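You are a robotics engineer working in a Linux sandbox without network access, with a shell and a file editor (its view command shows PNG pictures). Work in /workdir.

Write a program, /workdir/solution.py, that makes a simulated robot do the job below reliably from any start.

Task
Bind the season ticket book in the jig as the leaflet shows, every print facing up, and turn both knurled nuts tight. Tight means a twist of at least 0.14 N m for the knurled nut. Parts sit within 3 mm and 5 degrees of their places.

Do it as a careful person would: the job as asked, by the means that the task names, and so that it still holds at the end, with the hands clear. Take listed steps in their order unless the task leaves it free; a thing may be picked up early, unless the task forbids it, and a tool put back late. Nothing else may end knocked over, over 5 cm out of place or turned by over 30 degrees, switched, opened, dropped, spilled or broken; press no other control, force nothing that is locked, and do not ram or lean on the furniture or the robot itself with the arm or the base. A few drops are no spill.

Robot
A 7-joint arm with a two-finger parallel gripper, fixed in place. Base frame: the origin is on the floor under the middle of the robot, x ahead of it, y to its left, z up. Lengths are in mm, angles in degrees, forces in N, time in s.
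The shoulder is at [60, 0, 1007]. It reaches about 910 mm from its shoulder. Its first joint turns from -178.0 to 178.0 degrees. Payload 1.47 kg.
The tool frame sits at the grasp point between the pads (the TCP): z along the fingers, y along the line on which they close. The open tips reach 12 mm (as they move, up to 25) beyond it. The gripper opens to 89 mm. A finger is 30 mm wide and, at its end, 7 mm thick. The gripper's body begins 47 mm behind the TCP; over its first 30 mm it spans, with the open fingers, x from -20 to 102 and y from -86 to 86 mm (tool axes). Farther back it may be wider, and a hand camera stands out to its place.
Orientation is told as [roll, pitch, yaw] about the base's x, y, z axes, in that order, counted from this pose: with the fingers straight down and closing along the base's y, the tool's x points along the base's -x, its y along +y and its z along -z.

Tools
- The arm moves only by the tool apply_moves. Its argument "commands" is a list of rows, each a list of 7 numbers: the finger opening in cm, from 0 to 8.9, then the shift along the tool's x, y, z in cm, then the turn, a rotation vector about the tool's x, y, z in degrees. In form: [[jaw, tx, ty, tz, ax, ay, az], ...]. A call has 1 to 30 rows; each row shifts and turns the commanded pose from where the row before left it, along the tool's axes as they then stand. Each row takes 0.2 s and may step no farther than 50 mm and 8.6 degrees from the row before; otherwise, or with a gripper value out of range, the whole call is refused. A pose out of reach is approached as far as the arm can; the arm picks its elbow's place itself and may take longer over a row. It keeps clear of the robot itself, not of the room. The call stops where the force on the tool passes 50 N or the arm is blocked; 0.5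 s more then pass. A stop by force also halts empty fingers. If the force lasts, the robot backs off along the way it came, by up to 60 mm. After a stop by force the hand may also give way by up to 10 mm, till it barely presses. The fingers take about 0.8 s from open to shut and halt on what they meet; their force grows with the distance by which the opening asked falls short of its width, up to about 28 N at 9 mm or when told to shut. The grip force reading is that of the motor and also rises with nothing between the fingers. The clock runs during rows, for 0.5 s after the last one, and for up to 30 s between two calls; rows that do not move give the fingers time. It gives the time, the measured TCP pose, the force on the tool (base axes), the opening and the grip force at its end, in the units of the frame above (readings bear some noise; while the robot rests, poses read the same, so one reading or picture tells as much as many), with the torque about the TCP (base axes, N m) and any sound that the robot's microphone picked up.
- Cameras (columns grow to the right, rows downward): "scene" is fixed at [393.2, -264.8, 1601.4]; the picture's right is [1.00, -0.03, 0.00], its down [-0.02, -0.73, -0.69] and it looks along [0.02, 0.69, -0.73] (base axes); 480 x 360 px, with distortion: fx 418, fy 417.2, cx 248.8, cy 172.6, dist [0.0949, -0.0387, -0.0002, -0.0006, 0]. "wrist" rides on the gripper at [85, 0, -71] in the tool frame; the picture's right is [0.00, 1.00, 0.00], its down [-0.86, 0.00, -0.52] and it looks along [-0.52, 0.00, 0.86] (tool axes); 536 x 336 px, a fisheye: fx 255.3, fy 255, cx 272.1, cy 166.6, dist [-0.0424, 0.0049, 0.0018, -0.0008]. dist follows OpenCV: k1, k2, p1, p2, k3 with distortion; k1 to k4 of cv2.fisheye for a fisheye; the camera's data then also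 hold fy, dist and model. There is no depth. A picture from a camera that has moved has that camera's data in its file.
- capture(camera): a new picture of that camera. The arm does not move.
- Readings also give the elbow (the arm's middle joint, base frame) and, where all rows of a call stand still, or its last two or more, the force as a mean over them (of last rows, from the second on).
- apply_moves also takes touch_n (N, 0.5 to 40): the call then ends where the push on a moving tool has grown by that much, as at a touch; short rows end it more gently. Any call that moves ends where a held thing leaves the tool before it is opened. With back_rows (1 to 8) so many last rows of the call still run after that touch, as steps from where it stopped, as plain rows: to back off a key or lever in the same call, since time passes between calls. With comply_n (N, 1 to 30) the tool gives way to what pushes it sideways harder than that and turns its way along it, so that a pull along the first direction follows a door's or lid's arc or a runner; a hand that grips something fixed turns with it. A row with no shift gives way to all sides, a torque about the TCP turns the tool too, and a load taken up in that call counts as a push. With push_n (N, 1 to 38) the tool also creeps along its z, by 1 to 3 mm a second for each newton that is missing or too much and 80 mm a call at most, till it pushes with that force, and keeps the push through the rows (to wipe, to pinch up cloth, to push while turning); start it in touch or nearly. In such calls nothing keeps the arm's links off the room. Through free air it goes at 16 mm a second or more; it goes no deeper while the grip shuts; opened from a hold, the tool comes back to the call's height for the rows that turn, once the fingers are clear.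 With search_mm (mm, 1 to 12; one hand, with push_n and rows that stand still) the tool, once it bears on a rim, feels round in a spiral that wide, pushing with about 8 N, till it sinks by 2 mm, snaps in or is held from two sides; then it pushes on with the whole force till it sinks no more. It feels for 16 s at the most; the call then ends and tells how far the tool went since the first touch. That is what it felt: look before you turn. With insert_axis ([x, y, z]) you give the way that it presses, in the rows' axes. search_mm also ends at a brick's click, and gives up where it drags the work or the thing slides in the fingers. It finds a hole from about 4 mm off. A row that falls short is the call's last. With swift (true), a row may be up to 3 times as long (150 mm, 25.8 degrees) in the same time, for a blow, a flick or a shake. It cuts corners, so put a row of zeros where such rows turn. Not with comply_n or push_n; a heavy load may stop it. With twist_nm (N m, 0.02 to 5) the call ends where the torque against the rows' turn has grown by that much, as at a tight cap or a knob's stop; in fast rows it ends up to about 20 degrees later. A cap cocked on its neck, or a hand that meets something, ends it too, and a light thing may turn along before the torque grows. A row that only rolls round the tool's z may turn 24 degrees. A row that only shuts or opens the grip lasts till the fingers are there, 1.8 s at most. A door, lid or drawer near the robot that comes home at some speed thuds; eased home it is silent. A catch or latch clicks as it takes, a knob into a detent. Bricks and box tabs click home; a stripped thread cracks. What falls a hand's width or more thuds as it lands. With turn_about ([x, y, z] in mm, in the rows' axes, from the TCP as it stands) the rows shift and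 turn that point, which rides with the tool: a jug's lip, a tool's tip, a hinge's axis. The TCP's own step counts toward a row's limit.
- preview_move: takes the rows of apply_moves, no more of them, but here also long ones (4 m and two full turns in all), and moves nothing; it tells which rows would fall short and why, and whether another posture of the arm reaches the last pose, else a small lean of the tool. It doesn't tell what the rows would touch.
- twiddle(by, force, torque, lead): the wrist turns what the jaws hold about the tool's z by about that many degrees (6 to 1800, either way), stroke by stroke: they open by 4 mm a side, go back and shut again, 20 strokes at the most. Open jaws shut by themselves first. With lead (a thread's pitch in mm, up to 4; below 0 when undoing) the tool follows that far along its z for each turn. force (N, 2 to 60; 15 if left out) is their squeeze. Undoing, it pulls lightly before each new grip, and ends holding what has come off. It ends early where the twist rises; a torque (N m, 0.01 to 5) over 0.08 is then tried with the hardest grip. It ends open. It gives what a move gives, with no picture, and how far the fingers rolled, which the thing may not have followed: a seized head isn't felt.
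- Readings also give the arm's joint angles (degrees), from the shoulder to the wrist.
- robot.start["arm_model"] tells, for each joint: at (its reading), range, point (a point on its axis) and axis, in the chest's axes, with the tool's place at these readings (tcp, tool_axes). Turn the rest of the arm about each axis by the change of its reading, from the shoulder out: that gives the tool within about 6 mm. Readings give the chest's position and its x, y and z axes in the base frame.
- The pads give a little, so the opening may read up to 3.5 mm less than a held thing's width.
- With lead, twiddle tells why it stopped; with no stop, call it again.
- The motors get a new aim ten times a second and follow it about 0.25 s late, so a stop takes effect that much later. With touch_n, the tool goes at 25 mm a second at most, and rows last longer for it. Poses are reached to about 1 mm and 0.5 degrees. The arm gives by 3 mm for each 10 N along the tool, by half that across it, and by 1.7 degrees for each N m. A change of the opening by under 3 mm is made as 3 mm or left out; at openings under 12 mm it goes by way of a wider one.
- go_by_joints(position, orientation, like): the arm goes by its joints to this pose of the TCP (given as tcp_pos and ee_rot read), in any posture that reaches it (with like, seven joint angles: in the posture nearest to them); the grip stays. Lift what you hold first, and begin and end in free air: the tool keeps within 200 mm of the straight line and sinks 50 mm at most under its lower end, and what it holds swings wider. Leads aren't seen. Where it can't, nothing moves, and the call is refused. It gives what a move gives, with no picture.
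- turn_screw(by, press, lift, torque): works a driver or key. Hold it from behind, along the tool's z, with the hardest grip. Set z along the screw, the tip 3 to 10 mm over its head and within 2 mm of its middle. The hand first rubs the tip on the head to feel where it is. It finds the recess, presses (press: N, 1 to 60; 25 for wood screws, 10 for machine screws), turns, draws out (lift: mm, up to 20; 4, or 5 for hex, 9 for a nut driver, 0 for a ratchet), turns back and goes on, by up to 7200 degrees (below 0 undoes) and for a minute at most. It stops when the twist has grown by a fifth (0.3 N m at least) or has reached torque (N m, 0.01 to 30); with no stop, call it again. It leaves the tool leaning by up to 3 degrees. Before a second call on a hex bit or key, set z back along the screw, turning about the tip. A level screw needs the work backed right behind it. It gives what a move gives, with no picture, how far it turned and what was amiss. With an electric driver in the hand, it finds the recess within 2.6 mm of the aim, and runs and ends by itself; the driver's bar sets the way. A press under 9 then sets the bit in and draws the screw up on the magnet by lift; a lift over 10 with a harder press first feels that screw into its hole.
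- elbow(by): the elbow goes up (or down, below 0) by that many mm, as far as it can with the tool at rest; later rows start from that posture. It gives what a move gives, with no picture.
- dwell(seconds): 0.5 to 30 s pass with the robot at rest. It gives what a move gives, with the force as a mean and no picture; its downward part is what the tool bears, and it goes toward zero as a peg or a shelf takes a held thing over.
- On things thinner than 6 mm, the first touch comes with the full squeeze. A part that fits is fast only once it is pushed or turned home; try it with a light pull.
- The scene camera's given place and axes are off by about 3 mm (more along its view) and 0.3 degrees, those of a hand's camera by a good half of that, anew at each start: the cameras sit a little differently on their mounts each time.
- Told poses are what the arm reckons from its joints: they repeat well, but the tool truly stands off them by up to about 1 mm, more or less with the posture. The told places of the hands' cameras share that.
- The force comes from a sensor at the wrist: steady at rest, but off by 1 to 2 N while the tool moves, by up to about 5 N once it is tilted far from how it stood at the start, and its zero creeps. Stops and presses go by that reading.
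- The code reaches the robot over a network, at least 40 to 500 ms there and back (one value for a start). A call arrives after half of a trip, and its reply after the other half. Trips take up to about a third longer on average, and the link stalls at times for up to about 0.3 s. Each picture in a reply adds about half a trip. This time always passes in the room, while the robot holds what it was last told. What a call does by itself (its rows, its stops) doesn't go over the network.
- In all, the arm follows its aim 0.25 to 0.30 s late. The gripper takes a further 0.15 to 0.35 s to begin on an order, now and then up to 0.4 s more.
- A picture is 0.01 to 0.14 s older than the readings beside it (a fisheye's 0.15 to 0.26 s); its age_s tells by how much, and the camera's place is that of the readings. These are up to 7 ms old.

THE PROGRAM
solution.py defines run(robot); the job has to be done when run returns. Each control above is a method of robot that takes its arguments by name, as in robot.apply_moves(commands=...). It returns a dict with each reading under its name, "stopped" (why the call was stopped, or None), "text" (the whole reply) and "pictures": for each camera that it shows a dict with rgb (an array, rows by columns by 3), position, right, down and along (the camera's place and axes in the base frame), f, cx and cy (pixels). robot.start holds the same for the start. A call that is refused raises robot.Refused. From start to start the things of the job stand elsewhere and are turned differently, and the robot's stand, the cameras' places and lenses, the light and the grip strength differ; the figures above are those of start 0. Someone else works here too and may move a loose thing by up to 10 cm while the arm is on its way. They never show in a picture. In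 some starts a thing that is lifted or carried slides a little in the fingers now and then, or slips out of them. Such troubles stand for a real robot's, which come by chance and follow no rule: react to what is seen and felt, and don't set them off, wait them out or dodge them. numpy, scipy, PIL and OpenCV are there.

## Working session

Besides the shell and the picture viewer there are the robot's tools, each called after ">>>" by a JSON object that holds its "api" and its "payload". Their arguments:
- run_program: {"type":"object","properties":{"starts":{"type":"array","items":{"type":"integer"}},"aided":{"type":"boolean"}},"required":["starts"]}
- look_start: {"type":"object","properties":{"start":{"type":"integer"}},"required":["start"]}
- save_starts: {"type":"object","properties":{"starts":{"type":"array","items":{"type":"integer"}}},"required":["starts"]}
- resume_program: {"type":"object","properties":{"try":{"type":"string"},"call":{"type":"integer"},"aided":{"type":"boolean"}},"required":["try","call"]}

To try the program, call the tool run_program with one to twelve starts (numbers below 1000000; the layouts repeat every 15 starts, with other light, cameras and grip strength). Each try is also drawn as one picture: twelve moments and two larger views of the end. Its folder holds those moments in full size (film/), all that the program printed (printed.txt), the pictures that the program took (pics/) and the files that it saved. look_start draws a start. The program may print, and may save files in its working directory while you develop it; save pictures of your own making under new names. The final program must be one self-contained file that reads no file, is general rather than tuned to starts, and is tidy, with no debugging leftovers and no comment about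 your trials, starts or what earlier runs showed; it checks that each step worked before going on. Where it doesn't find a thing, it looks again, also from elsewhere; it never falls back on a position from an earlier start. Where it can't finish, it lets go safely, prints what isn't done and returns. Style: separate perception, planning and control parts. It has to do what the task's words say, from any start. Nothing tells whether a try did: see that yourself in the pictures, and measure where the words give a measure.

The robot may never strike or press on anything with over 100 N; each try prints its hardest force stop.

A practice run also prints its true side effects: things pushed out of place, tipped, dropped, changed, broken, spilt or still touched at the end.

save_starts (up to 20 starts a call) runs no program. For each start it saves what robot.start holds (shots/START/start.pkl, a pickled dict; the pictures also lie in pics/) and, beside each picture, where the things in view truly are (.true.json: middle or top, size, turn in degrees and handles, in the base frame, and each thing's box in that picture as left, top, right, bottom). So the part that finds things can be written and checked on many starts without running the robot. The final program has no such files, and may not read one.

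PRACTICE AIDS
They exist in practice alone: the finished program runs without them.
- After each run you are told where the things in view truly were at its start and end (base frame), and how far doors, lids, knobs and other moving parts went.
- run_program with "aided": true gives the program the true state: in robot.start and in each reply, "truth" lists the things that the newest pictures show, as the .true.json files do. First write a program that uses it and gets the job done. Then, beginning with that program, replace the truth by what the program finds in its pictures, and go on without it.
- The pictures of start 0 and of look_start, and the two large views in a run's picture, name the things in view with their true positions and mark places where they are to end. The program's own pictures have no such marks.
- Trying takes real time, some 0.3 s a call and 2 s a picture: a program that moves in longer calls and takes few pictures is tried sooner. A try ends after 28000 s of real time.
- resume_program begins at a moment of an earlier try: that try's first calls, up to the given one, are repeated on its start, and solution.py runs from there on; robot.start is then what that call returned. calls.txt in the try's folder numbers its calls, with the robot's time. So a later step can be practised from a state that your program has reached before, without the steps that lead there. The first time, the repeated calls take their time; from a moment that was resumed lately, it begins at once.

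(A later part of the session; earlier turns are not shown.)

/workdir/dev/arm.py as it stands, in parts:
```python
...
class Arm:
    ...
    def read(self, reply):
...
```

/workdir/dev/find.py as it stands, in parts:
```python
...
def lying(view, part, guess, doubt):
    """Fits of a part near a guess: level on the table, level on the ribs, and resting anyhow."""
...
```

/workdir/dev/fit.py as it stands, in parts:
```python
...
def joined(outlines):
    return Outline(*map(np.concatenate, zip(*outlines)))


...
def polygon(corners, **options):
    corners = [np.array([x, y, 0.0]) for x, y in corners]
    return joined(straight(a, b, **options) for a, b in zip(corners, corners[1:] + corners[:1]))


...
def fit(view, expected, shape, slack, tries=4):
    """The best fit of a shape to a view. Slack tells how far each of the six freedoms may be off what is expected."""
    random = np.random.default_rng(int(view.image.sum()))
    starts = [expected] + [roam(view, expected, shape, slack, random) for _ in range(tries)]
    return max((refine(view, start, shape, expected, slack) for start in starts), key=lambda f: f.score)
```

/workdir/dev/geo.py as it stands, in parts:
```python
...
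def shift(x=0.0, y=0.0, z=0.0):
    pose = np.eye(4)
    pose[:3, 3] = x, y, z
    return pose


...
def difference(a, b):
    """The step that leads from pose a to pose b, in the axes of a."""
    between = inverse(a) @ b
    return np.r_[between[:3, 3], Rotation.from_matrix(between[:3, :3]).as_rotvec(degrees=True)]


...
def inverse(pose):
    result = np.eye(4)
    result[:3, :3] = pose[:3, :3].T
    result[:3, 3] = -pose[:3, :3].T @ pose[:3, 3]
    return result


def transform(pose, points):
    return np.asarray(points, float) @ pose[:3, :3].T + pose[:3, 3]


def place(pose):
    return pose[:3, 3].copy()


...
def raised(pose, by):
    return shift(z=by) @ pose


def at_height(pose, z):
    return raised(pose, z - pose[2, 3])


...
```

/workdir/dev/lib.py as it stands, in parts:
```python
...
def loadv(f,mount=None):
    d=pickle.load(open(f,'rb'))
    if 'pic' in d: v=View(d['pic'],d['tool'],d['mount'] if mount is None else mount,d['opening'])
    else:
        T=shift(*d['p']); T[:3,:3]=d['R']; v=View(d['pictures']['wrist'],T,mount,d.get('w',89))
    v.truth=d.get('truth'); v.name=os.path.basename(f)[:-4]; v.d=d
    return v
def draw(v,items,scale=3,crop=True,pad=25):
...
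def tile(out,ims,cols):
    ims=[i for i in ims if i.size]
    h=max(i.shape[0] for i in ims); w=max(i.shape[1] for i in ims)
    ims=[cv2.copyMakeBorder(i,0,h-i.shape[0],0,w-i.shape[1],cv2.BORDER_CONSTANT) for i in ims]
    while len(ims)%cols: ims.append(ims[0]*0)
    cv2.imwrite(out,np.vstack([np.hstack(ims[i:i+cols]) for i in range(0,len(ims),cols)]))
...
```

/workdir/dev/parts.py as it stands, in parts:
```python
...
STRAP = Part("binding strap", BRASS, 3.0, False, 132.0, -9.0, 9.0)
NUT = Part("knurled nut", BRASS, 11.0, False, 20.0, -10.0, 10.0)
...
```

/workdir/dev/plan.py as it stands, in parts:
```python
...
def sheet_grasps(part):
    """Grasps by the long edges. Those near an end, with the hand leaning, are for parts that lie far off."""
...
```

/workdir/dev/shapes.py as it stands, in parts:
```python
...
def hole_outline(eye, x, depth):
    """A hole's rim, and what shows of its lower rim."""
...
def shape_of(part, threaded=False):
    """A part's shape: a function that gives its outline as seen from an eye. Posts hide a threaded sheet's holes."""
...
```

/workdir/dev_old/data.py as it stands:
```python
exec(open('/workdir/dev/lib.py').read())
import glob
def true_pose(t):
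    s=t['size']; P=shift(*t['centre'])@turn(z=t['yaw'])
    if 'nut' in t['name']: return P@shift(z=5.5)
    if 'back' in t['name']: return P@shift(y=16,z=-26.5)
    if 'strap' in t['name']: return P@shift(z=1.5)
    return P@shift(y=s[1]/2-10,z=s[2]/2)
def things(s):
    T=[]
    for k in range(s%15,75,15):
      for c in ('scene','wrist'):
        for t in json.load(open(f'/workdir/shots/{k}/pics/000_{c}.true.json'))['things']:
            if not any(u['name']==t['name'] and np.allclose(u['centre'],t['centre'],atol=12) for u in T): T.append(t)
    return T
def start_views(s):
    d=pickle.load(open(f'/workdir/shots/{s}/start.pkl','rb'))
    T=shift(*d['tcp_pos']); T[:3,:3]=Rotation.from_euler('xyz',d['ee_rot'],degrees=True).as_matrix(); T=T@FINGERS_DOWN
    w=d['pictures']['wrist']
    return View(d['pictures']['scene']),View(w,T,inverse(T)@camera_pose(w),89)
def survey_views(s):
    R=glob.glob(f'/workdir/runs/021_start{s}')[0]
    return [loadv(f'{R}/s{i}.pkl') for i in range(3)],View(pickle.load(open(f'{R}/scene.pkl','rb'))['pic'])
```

View /workdir/v/a.png

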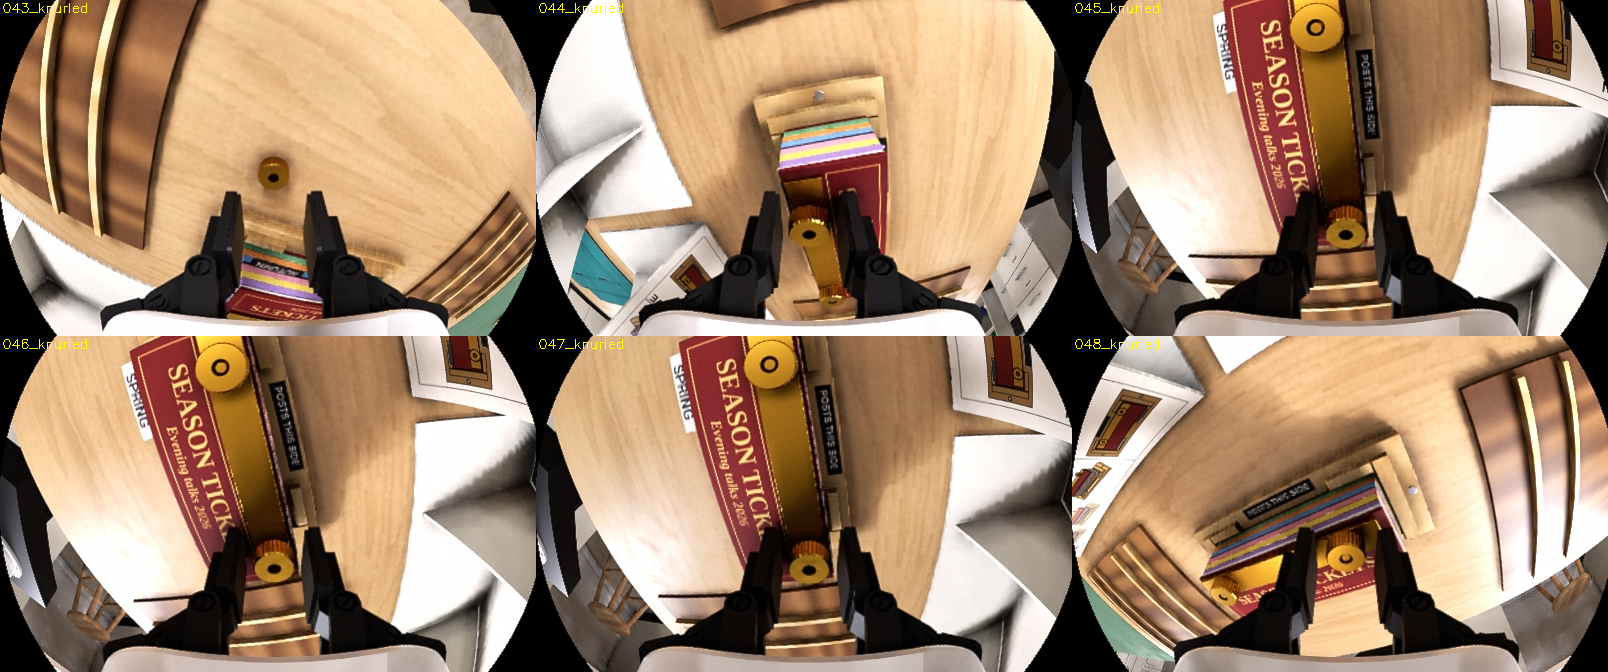

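```bash
cd /workdir/runs; for s in 0 2 3 9; do echo == $s; grep -E "held" 030_start$s/log.txt | awk '{if ($NF>0.12 || $(NF-2)<0.7) print}' | cut -c1-110; grep -E "grew" 030_start$s/log.txt | awk '{printf "%s ",$NF}'; echo; grep -E "placed" 030_start$s/log.txt | awk '{printf "%s/%s ",$(NF-1),$NF}'; echo;  grep -E " measure " 030_start$s/log.txt | head -16| awk '{printf "%s/%s ",$(NF-3),$NF}'; echo; grep -E "short|aside|cover at|seated" 030_start$s/log.txt | head -8 | sed 's/J \[[^]]*\]//' | cut -c1-140; done; grep -h -B1 -A1 "left the tool" 02[2-4]*/printed.txt | cut -c1-150 | head -12
```

```text
== 0
[57 p13 110s]   feel: room 2.0 [-0.46 -0.71] z 779.6 F [-0.3, -0.5, 1.0] w 52.0 J [ 49  43  10  86  -8  48 -72
[80 p16 159s]   feel: room 1.3 [1.8 0.3] z 784.9 F [-0.7, -0.1, 1.0] w 52.0 J [ 48  44  11  84 -10  51 -72] ro
[140 p24 275s]   feel: room 1.0 [ 1.39 -1.02] z 796.6 F [-0.5, -0.7, 1.6] w 52.0 J [ 46  42  14  86 -10  50 -7
[223 p35 420s]   feel: room 7.0 [-1.67 -2.42] z 816.6 F [0.0, 0.1, -0.7] w 52.0 J [ 38  44  27  83 -22  57 -64
[284 p43 522s]   feel: room 0.8 [0.59 0.02] z 818.4 F [-0.7, 0.2, 0.5] w 52.0 J [ 36  44  29  82 -24  58 -63] 
[304 p46 561s]   held [ 0.35 -0.06 -0.05 -0.02 -0.84 -0.1 ] 0.69 moved 0.0
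[341 p48 646s]   felt [-1.33 -0.81  3.3   0.3  -0.6   0.34] z 835.4 F [-1.0, 1.1, -1.6] w 19.2 J [ 43  49  29 
[365 p50 850s] TROUBLE the arm was stopped on its way: stopped in row 25: the held thing left the tool; the co
-0.1 0.2 -0.1 -0.1 0.1 0.2 -0.2 -0.1 -0.4 -0.1 
1.0/0.16 0.9/0.14 1.0/0.16 0.88/0.18 1.0/0.16 0.97/0.23 0.93/0.17 1.0/0.07 0.83/0.1 0.92/0.14 
0.89/0.15 0.72/0.15 0.96/0.16 0.96/0.17 0.91/0.17 0.94/0.18 0.87/0.16 0.9/0.18 0.96/0.17 0.96/0.24 0.96/0.17 0.95/0.07 0.94/0.07 0.88/0.1 0.8/0.02 0.96/0.17 
[33 p10 62s]   cover at [ 0.48  0.54  0.4   0.05 -0.2  -0.18] z 804.2 F [0.5, -0.1, -0.2] w 6.0  row 10: touch
[36 p11 65s]   seated [-0.8   0.1  -0.44  0.   -0.45  0.65] 0.88
[100 p19 199s]   put aside [ 0.27 -0.96 -0.23  0.21 -0.19  0.26] z 772.7 F [0.1, 0.1, 0.2] w 52.0  row 7: touch
[159 p27 312s]   put aside [ 0.33  0.82  1.65 -0.03  0.05 -0.08] z 774.9 F [-1.7, 0.5, 1.5] w 52.0  row 7: touch
[243 p38 456s]   put aside [-0.02  1.04  1.28 -0.23 -0.15  0.13] z 773.2 F [-0.8, 0.5, 0.8] w 52.0  row 7: touch
[389 p57 892s]   short 15.68 z 782.1 F [-1.5, 0.3, 0.1] w 32.0  row 2: touch
[414 p64 940s]   short 15.61 z 782.7 F [-1.4, 0.5, -0.1] w 32.4  row 2: touch
[439 p71 988s]   short 15.89 z 782.8 F [-1.4, 0.3, 0.1] w 32.0  row 2: touch
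== 2
[55 p12 128s]   feel: room 0.32 [0.93 0.42] z 777.9 F [0.0, 0.4, 0.9] w 52.1 J [ -6  23   6 121  -4  36 -86] r
[79 p15 180s]   feel: room -0.18 [ 0.91 -0.05] z 783.4 F [-0.2, 0.3, 0.4] w 52.1 J [ -6  22   6 121  -4  37 -8
[101 p18 230s]   feel: room 0.02 [2.18 1.04] z 789.6 F [-0.1, 0.2, 1.0] w 52.1 J [-10  21  10 121  -6  36 -86]
[125 p21 285s]   feel: room 0.22 [1.6  0.94] z 795.8 F [-1.0, 0.5, 1.8] w 52.1 J [-13  20  13 122  -4  37 -88]
[149 p24 341s]   feel: room 0.22 [2.73 1.21] z 797.8 F [-0.5, 0.6, 1.1] w 52.1 J [-12  20  12 121  -6  38 -86]
[173 p27 389s]   feel: room -0.28 [1.13 0.79] z 803.3 F [-0.2, 0.2, 1.1] w 52.1 J [-12  19  12 121  -6  39 -86
[197 p30 437s]   feel: room 6.72 [0.57 1.95] z 816.3 F [-0.3, 0.5, 0.6] w 52.1 J [-11  18  11 120  -5  41 -86]
[199 p30 443s]   feel: room 0.42 [2.11 0.73] z 810.0 F [-1.0, 0.5, 1.8] w 52.1 J [-11  18  11 121  -4  39 -87]
[229 p39 503s]   held [ 0.46  0.76 -4.91 -0.18 -0.48 -0.1 ] 0.76 moved 0.17
[235 p39 516s]   feel: room -0.28 [1.03 1.48] z 815.3 F [0.0, 0.4, 1.2] w 52.1 J [-13  18  14 121  -6  40 -85]
[259 p42 565s]   feel: room -1.71 [2.28 0.59] z 817.2 F [0.2, 0.8, 0.6] w 52.1 J [-15  19  15 119  -7  43 -85]
[277 p45 597s]   held [ 1.72 -0.   -2.34 -1.14 -1.92  0.07] 0.69 moved 0.1
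[283 p45 608s]   feel: room 0.6 [ 0.86 -0.17] z 823.8 F [0.2, -0.4, 0.8] w 18.0 J [-15  19  15 118  -5  42 -86
[312 p49 671s]   felt [-1.12 -2.09  0.8  -1.2   0.7  -0.36] z 837.9 F [0.5, 0.6, 1.5] w 19.5 J [-11  18  17 11
[350 p51 928s]   felt [ 2.98 -1.63  2.1  -0.1  -0.2  -0.17] z 836.6 F [-0.3, 1.0, 0.2] w 20.1 J [-15  18  11 1
0.0 -0.2 0.3 0.0 -0.5 0.2 -0.2 -0.2 -0.4 0.1 
1.0/0.18 1.0/0.3 1.0/0.18 1.0/0.26 1.0/0.25 1.0/0.25 0.97/0.34 1.0/0.1 0.83/0.11 0.88/0.05 
0.86/0.29 0.94/0.2 0.96/0.19 0.98/0.21 0.83/0.25 0.96/0.2 0.96/0.27 0.94/0.32 0.92/0.11 0.78/0.11 0.8/0.06 0.75/0.02 0.71/0.01 0.61/0.01 0.86/0.13 0.43/0.06 
[31 p9 71s]   cover at [ 0.83  0.58 -0.47 -0.21  0.25  0.22] z 803.2 F [-0.2, -1.1, 0.8] w 5.9  
[34 p10 75s]   seated [ 0.02 -0.25 -1.57 -0.1  -0.56  0.55] 0.94
[407 p61 1143s]   short 1.13 z 827.7 F [0.0, 0.9, 0.6] w 32.5  row 6: touch
[434 p61 1233s]   put aside [-0.92  0.54  1.08 -0.02  0.22  0.35] z 770.4 F [-0.2, 1.1, 0.5] w 19.2  row 7: touch
[512 p68 1469s]   put aside [-0.32  0.26  0.45  0.03 -0.18 -0.33] z 767.4 F [0.2, 0.8, -0.4] w 19.2  row 7: touch
[565 p76 1612s]   put aside [-0.54  0.02 -0.69 -0.12 -0.02  0.18] z 766.3 F [0.2, 1.0, 0.1] w 19.5  row 7: touch
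== 3
[173 p27 408s]   feel: room 0.1 [-0.31  0.47] z 803.7 F [0.3, -0.8, 0.7] w 52.0 J [ 26  24  24 115 -15  42 -73
[258 p39 589s]   held [ 2.4  -0.31 -3.23 -1.15 -2.06  0.27] 1.0 moved 0.22
[262 p39 599s]   feel: room 1.0 [1.95 0.66] z 824.2 F [-0.3, -1.3, 0.5] w 18.0 J [ 19  25  31 112 -15  45 -75]
[287 p41 661s]   felt [-1.32  0.02  3.2  -0.2   0.4   0.09] z 835.5 F [-0.2, -0.9, 0.6] w 19.7 J [ 23  26  34 
[325 p43 908s]   felt [-3.8   1.94 -2.4   0.8  -0.   -0.31] z 841.1 F [0.2, -1.6, 0.6] w 19.0 J [ 16  24  30 1
0.0 0.0 0.1 -0.3 -0.3 0.3 -0.2 -0.2 -0.4 -0.2 
1.0/0.13 1.0/0.38 1.0/0.16 0.94/0.19 1.0/0.15 1.0/0.28 1.0/0.13 0.97/0.04 0.83/0.08 0.83/0.04 
0.82/0.19 0.94/0.15 0.96/0.16 0.88/0.2 0.81/0.17 0.94/0.13 0.96/0.41 0.94/0.13 0.94/0.08 0.86/0.08 0.86/0.03 1.0/0.15 1.0/0.16 
[31 p9 64s]   cover at [ 0.05  0.69  5.75  0.06 -0.21 -0.33] z 809.7 F [0.1, 0.2, -0.6] w 6.1  row 7: touch
[35 p10 86s]   seated [ 0.01  0.05  1.24  0.89  0.18 -0.26] 0.91
== 9
[78 p15 170s]   feel: room 0.89 [ 1.68 -0.48] z 784.5 F [0.6, 0.2, 0.9] w 51.9 J [ 40  33  14 103  -6  43 -78]
[102 p18 233s]   feel: room 28.19 [0.62 0.35] z 817.8 F [0.6, -0.4, 0.3] w 51.9 J [ 38  31  18 102 -12  48 -72
[104 p18 242s]   feel: room 0.89 [ 2.53 -0.06] z 790.5 F [-0.2, 0.2, 1.0] w 51.9 J [ 38  34  17 101 -13  46 -7
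[128 p21 295s]   feel: room 1.27 [0.96 0.37] z 796.9 F [-0.5, 0.1, 0.6] w 51.7 J [ 36  34  21 100 -16  48 -70]
[165 p26 371s]   feel: room 0.69 [ 0.23 -0.25] z 798.3 F [-0.8, -0.9, 0.8] w 51.9 J [ 30  34  27 102 -20  47 -
[189 p29 420s]   feel: room -0.11 [ 0.8  -0.54] z 803.5 F [-0.2, -0.6, 0.8] w 51.9 J [ 28  35  29 101 -21  49 
[213 p32 467s]   feel: room 0.79 [ 0.77 -0.85] z 810.4 F [-0.8, -0.8, 0.8] w 51.9 J [ 27  34  30 101 -21  49 -
[288 p41 623s]   feel: room 1.1 [0.32 0.38] z 824.3 F [-0.1, -0.3, 0.4] w 18.1 J [ 27  36  30  96 -20  52 -68]
[313 p43 683s]   felt [-0.42  0.41  4.1   0.6  -0.4   0.41] z 834.6 F [-0.9, -0.5, 0.3] w 19.2 J [ 33  37  31 
[351 p45 932s]   felt [ 0.98 -0.07  4.7   0.2  -0.5  -0.09] z 834.0 F [0.2, -0.4, 0.1] w 19.2 J [ 26  33  27  
-0.3 0.1 -0.2 0.1 -0.4 0.5 -0.5 -0.1 3.1 -0.4 0.0 
1.0/0.39 0.93/0.16 0.97/0.2 0.94/0.24 1.0/0.35 1.0/0.27 1.0/0.29 1.0/0.09 0.8/0.23 0.88/0.09 
0.73/0.19 0.96/0.35 0.96/0.2 0.88/0.21 0.83/0.21 0.87/0.42 0.94/0.33 0.98/0.26 0.94/0.26 0.94/0.1 0.73/0.22 0.86/0.11 0.9/0.09 0.89/0.22 
[31 p9 65s]   cover at [ 0.07  0.37 -0.45 -0.19 -0.03  0.19] z 803.2 F [0.3, 0.0, 0.5] w 6.0  row 10: touch
[34 p10 69s]   seated [-0.26  0.58 -0.69  0.46 -0.55  0.09] 0.94
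[147 p24 336s]   put aside [ 0.77 -1.13  0.46 -0.48 -0.01 -0.04] z 773.6 F [0.4, -0.2, 0.4] w 52.4  row 7: touch
    raise Trouble("the arm was stopped on its way: " + self.stopped)
<run_path>.Trouble: the arm was stopped on its way: stopped in row 3: the held thing left the tool; the commanded pose is now the measured one
--
    raise Trouble("the arm was stopped on its way: " + self.stopped)
<run_path>.Trouble: the arm was stopped on its way: stopped in row 5: the held thing left the tool; the commanded pose is now the measured one
```

```bash
cd /workdir; cat > dev/t24.py <<'EOF'
exec(open('/workdir/dev/data.py').read())
def say(*a): pass
ims=[]
for n,g in (('030_start2/047_knurled',(355,162)),('030_start2/049_knurled',(355,162)),('030_start2/051_knurled',(720,18)),('030_start9/043_knurled',(422,345)),('030_start0/057_knurled',(407,452))):
    v=loadv(f'runs/{n}.pkl'); F=list(lying(v,NUT,shift(*g,751),4.0))
    print(n,[(place(f.pose).round(1).tolist(),round(f.support,2),round(f.score,2)) for f in F])
    f=F[0]; ims.append(draw(v,[(f.pose,shape_of(NUT)(transform(inverse(f.pose),place(v.pose))))],5,pad=18))
tile('v/a.png',ims,5)
ims=[]
for n in ('030_start3/039_binding','030_start2/045_binding','030_start9/041_binding'):
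    v=loadv(f'runs/{n}.pkl')
    for side in (1,):
        gr=next(sheet_grasps(STRAP)); g=v.tool@inverse(gr.tool)
        still = fit(v, g, shape_of(STRAP), np.array((1.5, 0.6, 0.5, 0.5, 0.5, 0.5)), 2); moved=fit(v,g,shape_of(STRAP),np.array((3,.6,4,2,3,.5)),6)
        for f in (still,moved):
            print(n,difference(g,f.pose),f.support,f.score); ims.append(draw(v,[(f.pose,shape_of(STRAP)(transform(inverse(f.pose),place(v.pose))))],3,pad=10))
tile('v/b.png',ims,6)
a,b=cv2.imread('v/a.png'),cv2.imread('v/b.png'); w=max(a.shape[1],b.shape[1])
cv2.imwrite('v/a.png',np.vstack([cv2.copyMakeBorder(i,0,0,0,w-i.shape[1],0) for i in (a,b)]))
EOF
ls runs/030_start9 | grep -E "binding|knurled" | tr '\n' ' '; python3 dev/t24.py
```

```text
040_binding.pkl 041_binding.pkl 042_binding.pkl 043_knurled.pkl 044_knurled.pkl 045_knurled.pkl 046_knurled.pkl 047_knurled.pkl 030_start2/047_knurled [([355.5, 162.5, 750.6], np.float64(0.64), np.float64(1.33)), ([350.2, 154.1, 765.8], np.float64(0.39), np.float64(0.93)), ([358.7, 167.7, 741.3], np.float64(0.71), np.float64(1.3))]
030_start2/049_knurled [([355.3, 161.9, 750.7], np.float64(0.64), np.float64(1.33)), ([350.3, 153.9, 765.6], np.float64(0.46), np.float64(1.01)), ([359.2, 168.0, 739.3], np.float64(0.68), np.float64(1.25))]
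030_start2/051_knurled [([719.5, 18.6, 750.8], np.float64(0.86), np.float64(1.49)), ([711.4, 13.8, 765.7], np.float64(0.5), np.float64(0.99)), ([720.2, 19.1, 749.5], np.float64(0.93), np.float64(1.46))]
030_start9/043_knurled [([422.9, 344.5, 750.7], np.float64(0.86), np.float64(1.54)), ([402.9, 343.1, 765.9], np.float64(0.52), np.float64(1.1)), ([423.8, 344.6, 750.0], np.float64(0.9), np.float64(1.48))]
030_start0/057_knurled [([407.5, 450.3, 750.2], np.float64(0.93), np.float64(1.56)), ([406.2, 440.8, 765.5], np.float64(0.5), np.float64(1.0)), ([407.8, 451.8, 747.9], np.float64(0.96), np.float64(1.5))]
030_start3/039_binding [ 2.33 -0.04 -2.39  0.06 -1.18  0.08] 0.896551724137931 1.568167002873047
030_start3/039_binding [ 3.4  -0.08 -3.76 -1.12 -1.99 -0.03] 1.0 1.7291861608839054
030_start2/045_binding [ 0.16 -0.13 -0.17 -0.02 -0.44 -0.15] 0.5862068965517241 1.2168254273584156
030_start2/045_binding [ 1.42 -0.15 -2.01 -0.99 -1.8   0.13] 0.6896551724137931 1.3130868594592169
030_start9/041_binding [ 2.34  0.13 -0.9   0.01 -0.   -0.63] 0.8148148148148148 1.392566201431615
030_start9/041_binding [ 2.42 -0.08 -2.95 -0.07 -2.02 -0.27] 0.7586206896551724 1.3420024614674586
```

View /workdir/v/a.png

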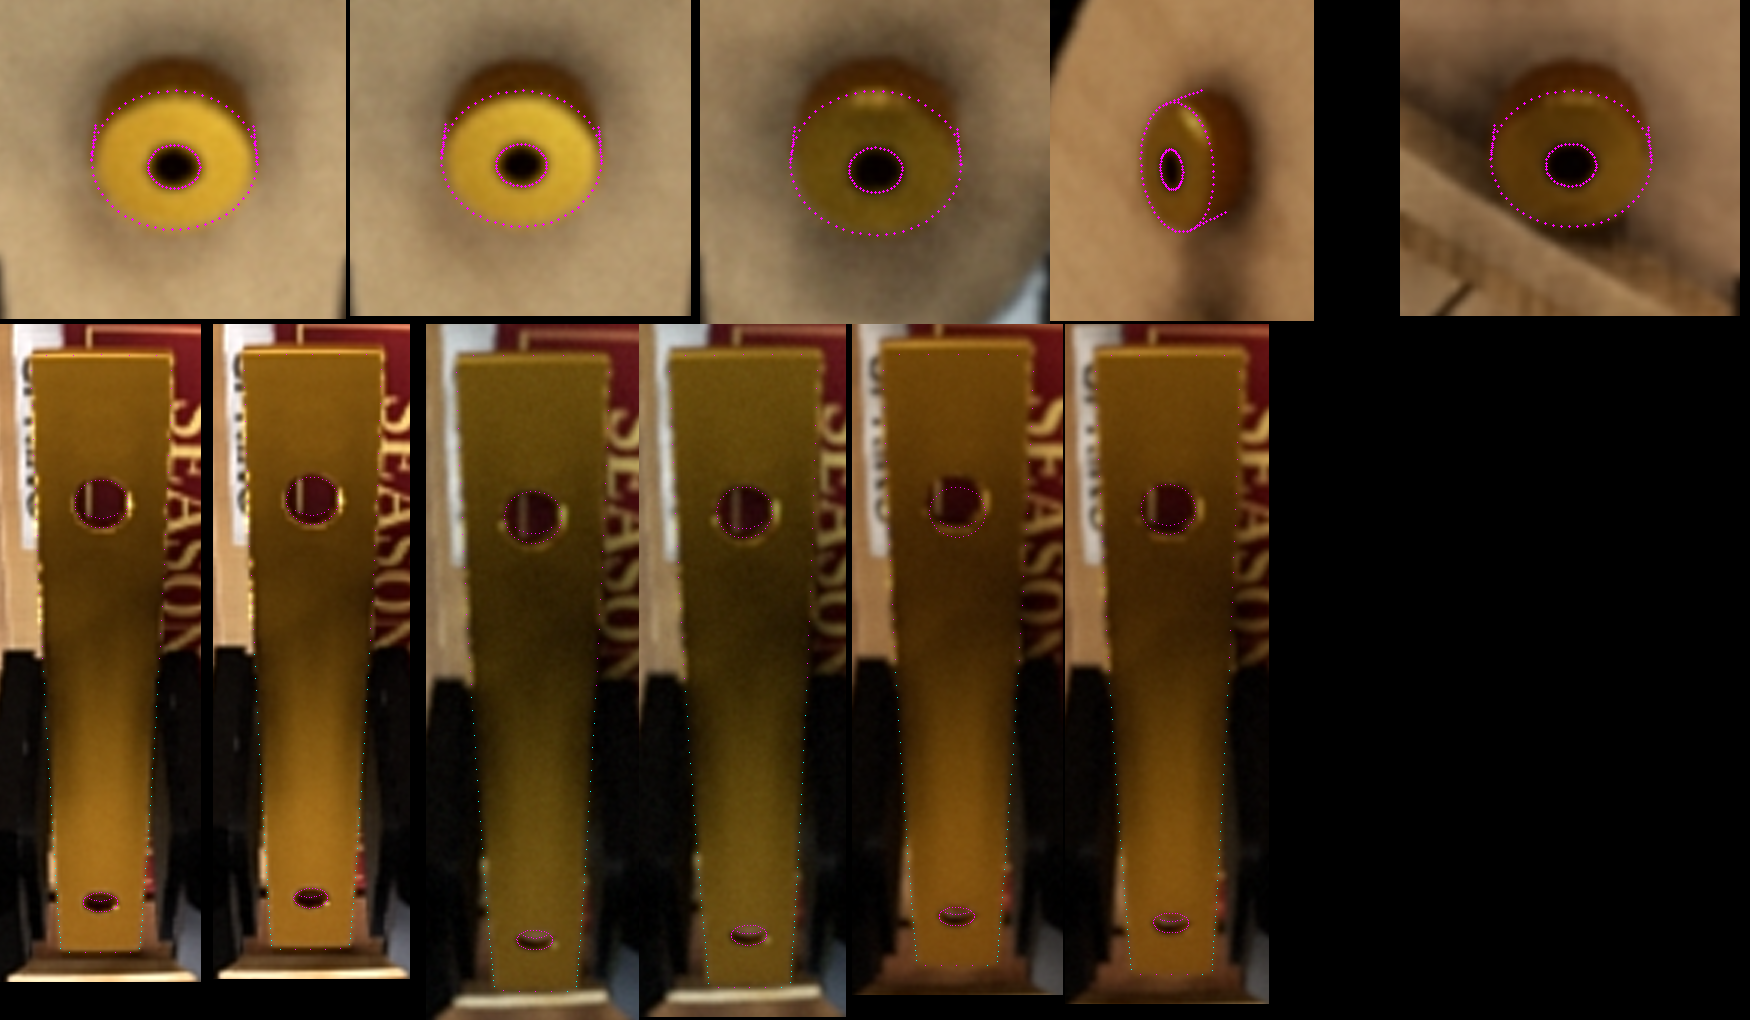

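```bash
cd /workdir; cat > dev/t25.py <<'EOF'
exec(open('/workdir/dev/data.py').read())
def say(*a): pass
def shp(inset,hr,z0):
    x,y=66-inset,9-inset
    face=polygon([(-x,-y),(x,-y),(x,y),(-x,y)],depth=3-2*z0); face=face._replace(points=face.points-[0,0,z0])
    def f(eye):
        global HOLE_RADIUS
        HOLE_RADIUS=hr
        return joined([face]+[hole_outline(eye,x,3) for x in (-45,45)])
    return f
V=[loadv(f'runs/{n}.pkl') for n in ('030_start3/039_binding','030_start2/045_binding','030_start9/041_binding','030_start0/046_binding','026_start16/039_binding')]
H=[loadv(f'runs/{n}.pkl') for n in ('030_start3/038_binding','030_start2/044_binding','030_start9/040_binding','030_start0/045_binding','026_start16/038_binding')]
gr=next(sheet_grasps(STRAP))
for par in ((0,3.6,0),(.3,3.6,0),(.5,3.6,0),(.5,3.9,0),(0,3.6,.5),(0,3.3,.5),(0,3.3,0),(.3,3.3,0)):
    out=[]
    for v in V:
        g=v.tool@inverse(gr.tool); f=fit(v,g,shp(*par),np.array((3,.6,4,2,3,.5)),4); d=difference(g,f.pose); out.append((d[0],d[2],d[4],f.score))
    o2=[]
    for v in H:
        g=at_height(raised(v.tool,-45)@inverse(gr.tool),758); f=fit(v,g,shp(*par),np.array((3,3,4,1,1,1.5)),3); o2.append((f.pose[2,3]-758,f.score))
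    print(par,np.array(out).T.round(1).tolist()[:3],np.mean(out,0)[3].round(2),'hover',np.array(o2)[:,0].round(1),np.mean(o2,0)[1].round(2))
EOF
python3 dev/t25.py
```

```text
(0, 3.6, 0) [[3.4, 1.4, 2.4, 0.4, 1.5], [-3.8, -2.0, -3.0, -1.0, -2.0], [-2.0, -1.8, -2.0, -2.0, -1.2]] 1.41 hover [ 1.4 -0.4 -0.1 -1.5 -1.6] 1.52
(0.3, 3.6, 0) [[2.0, 0.5, 1.4, 0.0, 0.5], [-1.8, -0.7, -1.4, -0.1, -0.3], [-0.8, -0.7, -1.1, -0.7, -0.4]] 1.41 hover [3.4 1.5 2.2 0.4 0.6] 1.5
(0.5, 3.6, 0) [[1.2, -0.1, 0.7, -1.0, -0.3], [-0.8, 0.3, -0.5, 1.3, 0.4], [-0.1, -0.2, -0.6, 0.3, 0.1]] 1.42 hover [5.  2.8 3.6 1.8 2. ] 1.48
(0.5, 3.9, 0) [[2.1, 0.9, 1.8, 0.1, 0.4], [-2.1, -1.1, -1.9, -0.3, -0.6], [-1.0, -1.5, -1.6, -0.7, -0.5]] 1.37 hover [3.2 1.4 1.9 0.1 1. ] 1.44
(0, 3.6, 0.5) [[3.2, 1.2, 2.2, 0.3, 1.2], [-3.5, -1.7, -2.6, -0.6, -1.6], [-1.8, -1.6, -1.8, -1.7, -1.0]] 1.42 hover [ 1.5 -0.4  0.2 -1.3 -1.2] 1.55
(0, 3.3, 0.5) [[2.5, -0.4, 0.9, 0.0, 0.7], [-2.4, 0.7, -0.5, 0.5, -0.4], [-1.0, 0.0, -0.5, -0.6, -0.2]] 1.38 hover [3.7 1.6 2.1 0.3 0.4] 1.51
(0, 3.3, 0) [[2.7, 0.2, 1.1, 0.1, 0.9], [-2.7, -0.4, -0.7, 0.2, -0.7], [-1.2, -0.6, -0.6, -0.7, -0.4]] 1.37 hover [ 3.4  1.2  2.2 -0.   0.2] 1.52
(0.3, 3.3, 0) [[1.4, -0.7, 0.4, -0.7, -0.1], [-0.9, 1.1, 0.1, 1.8, 0.8], [-0.1, 0.4, -0.0, -0.2, 0.4]] 1.4 hover [5.7 3.3 3.9 2.2 2.2] 1.47
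```

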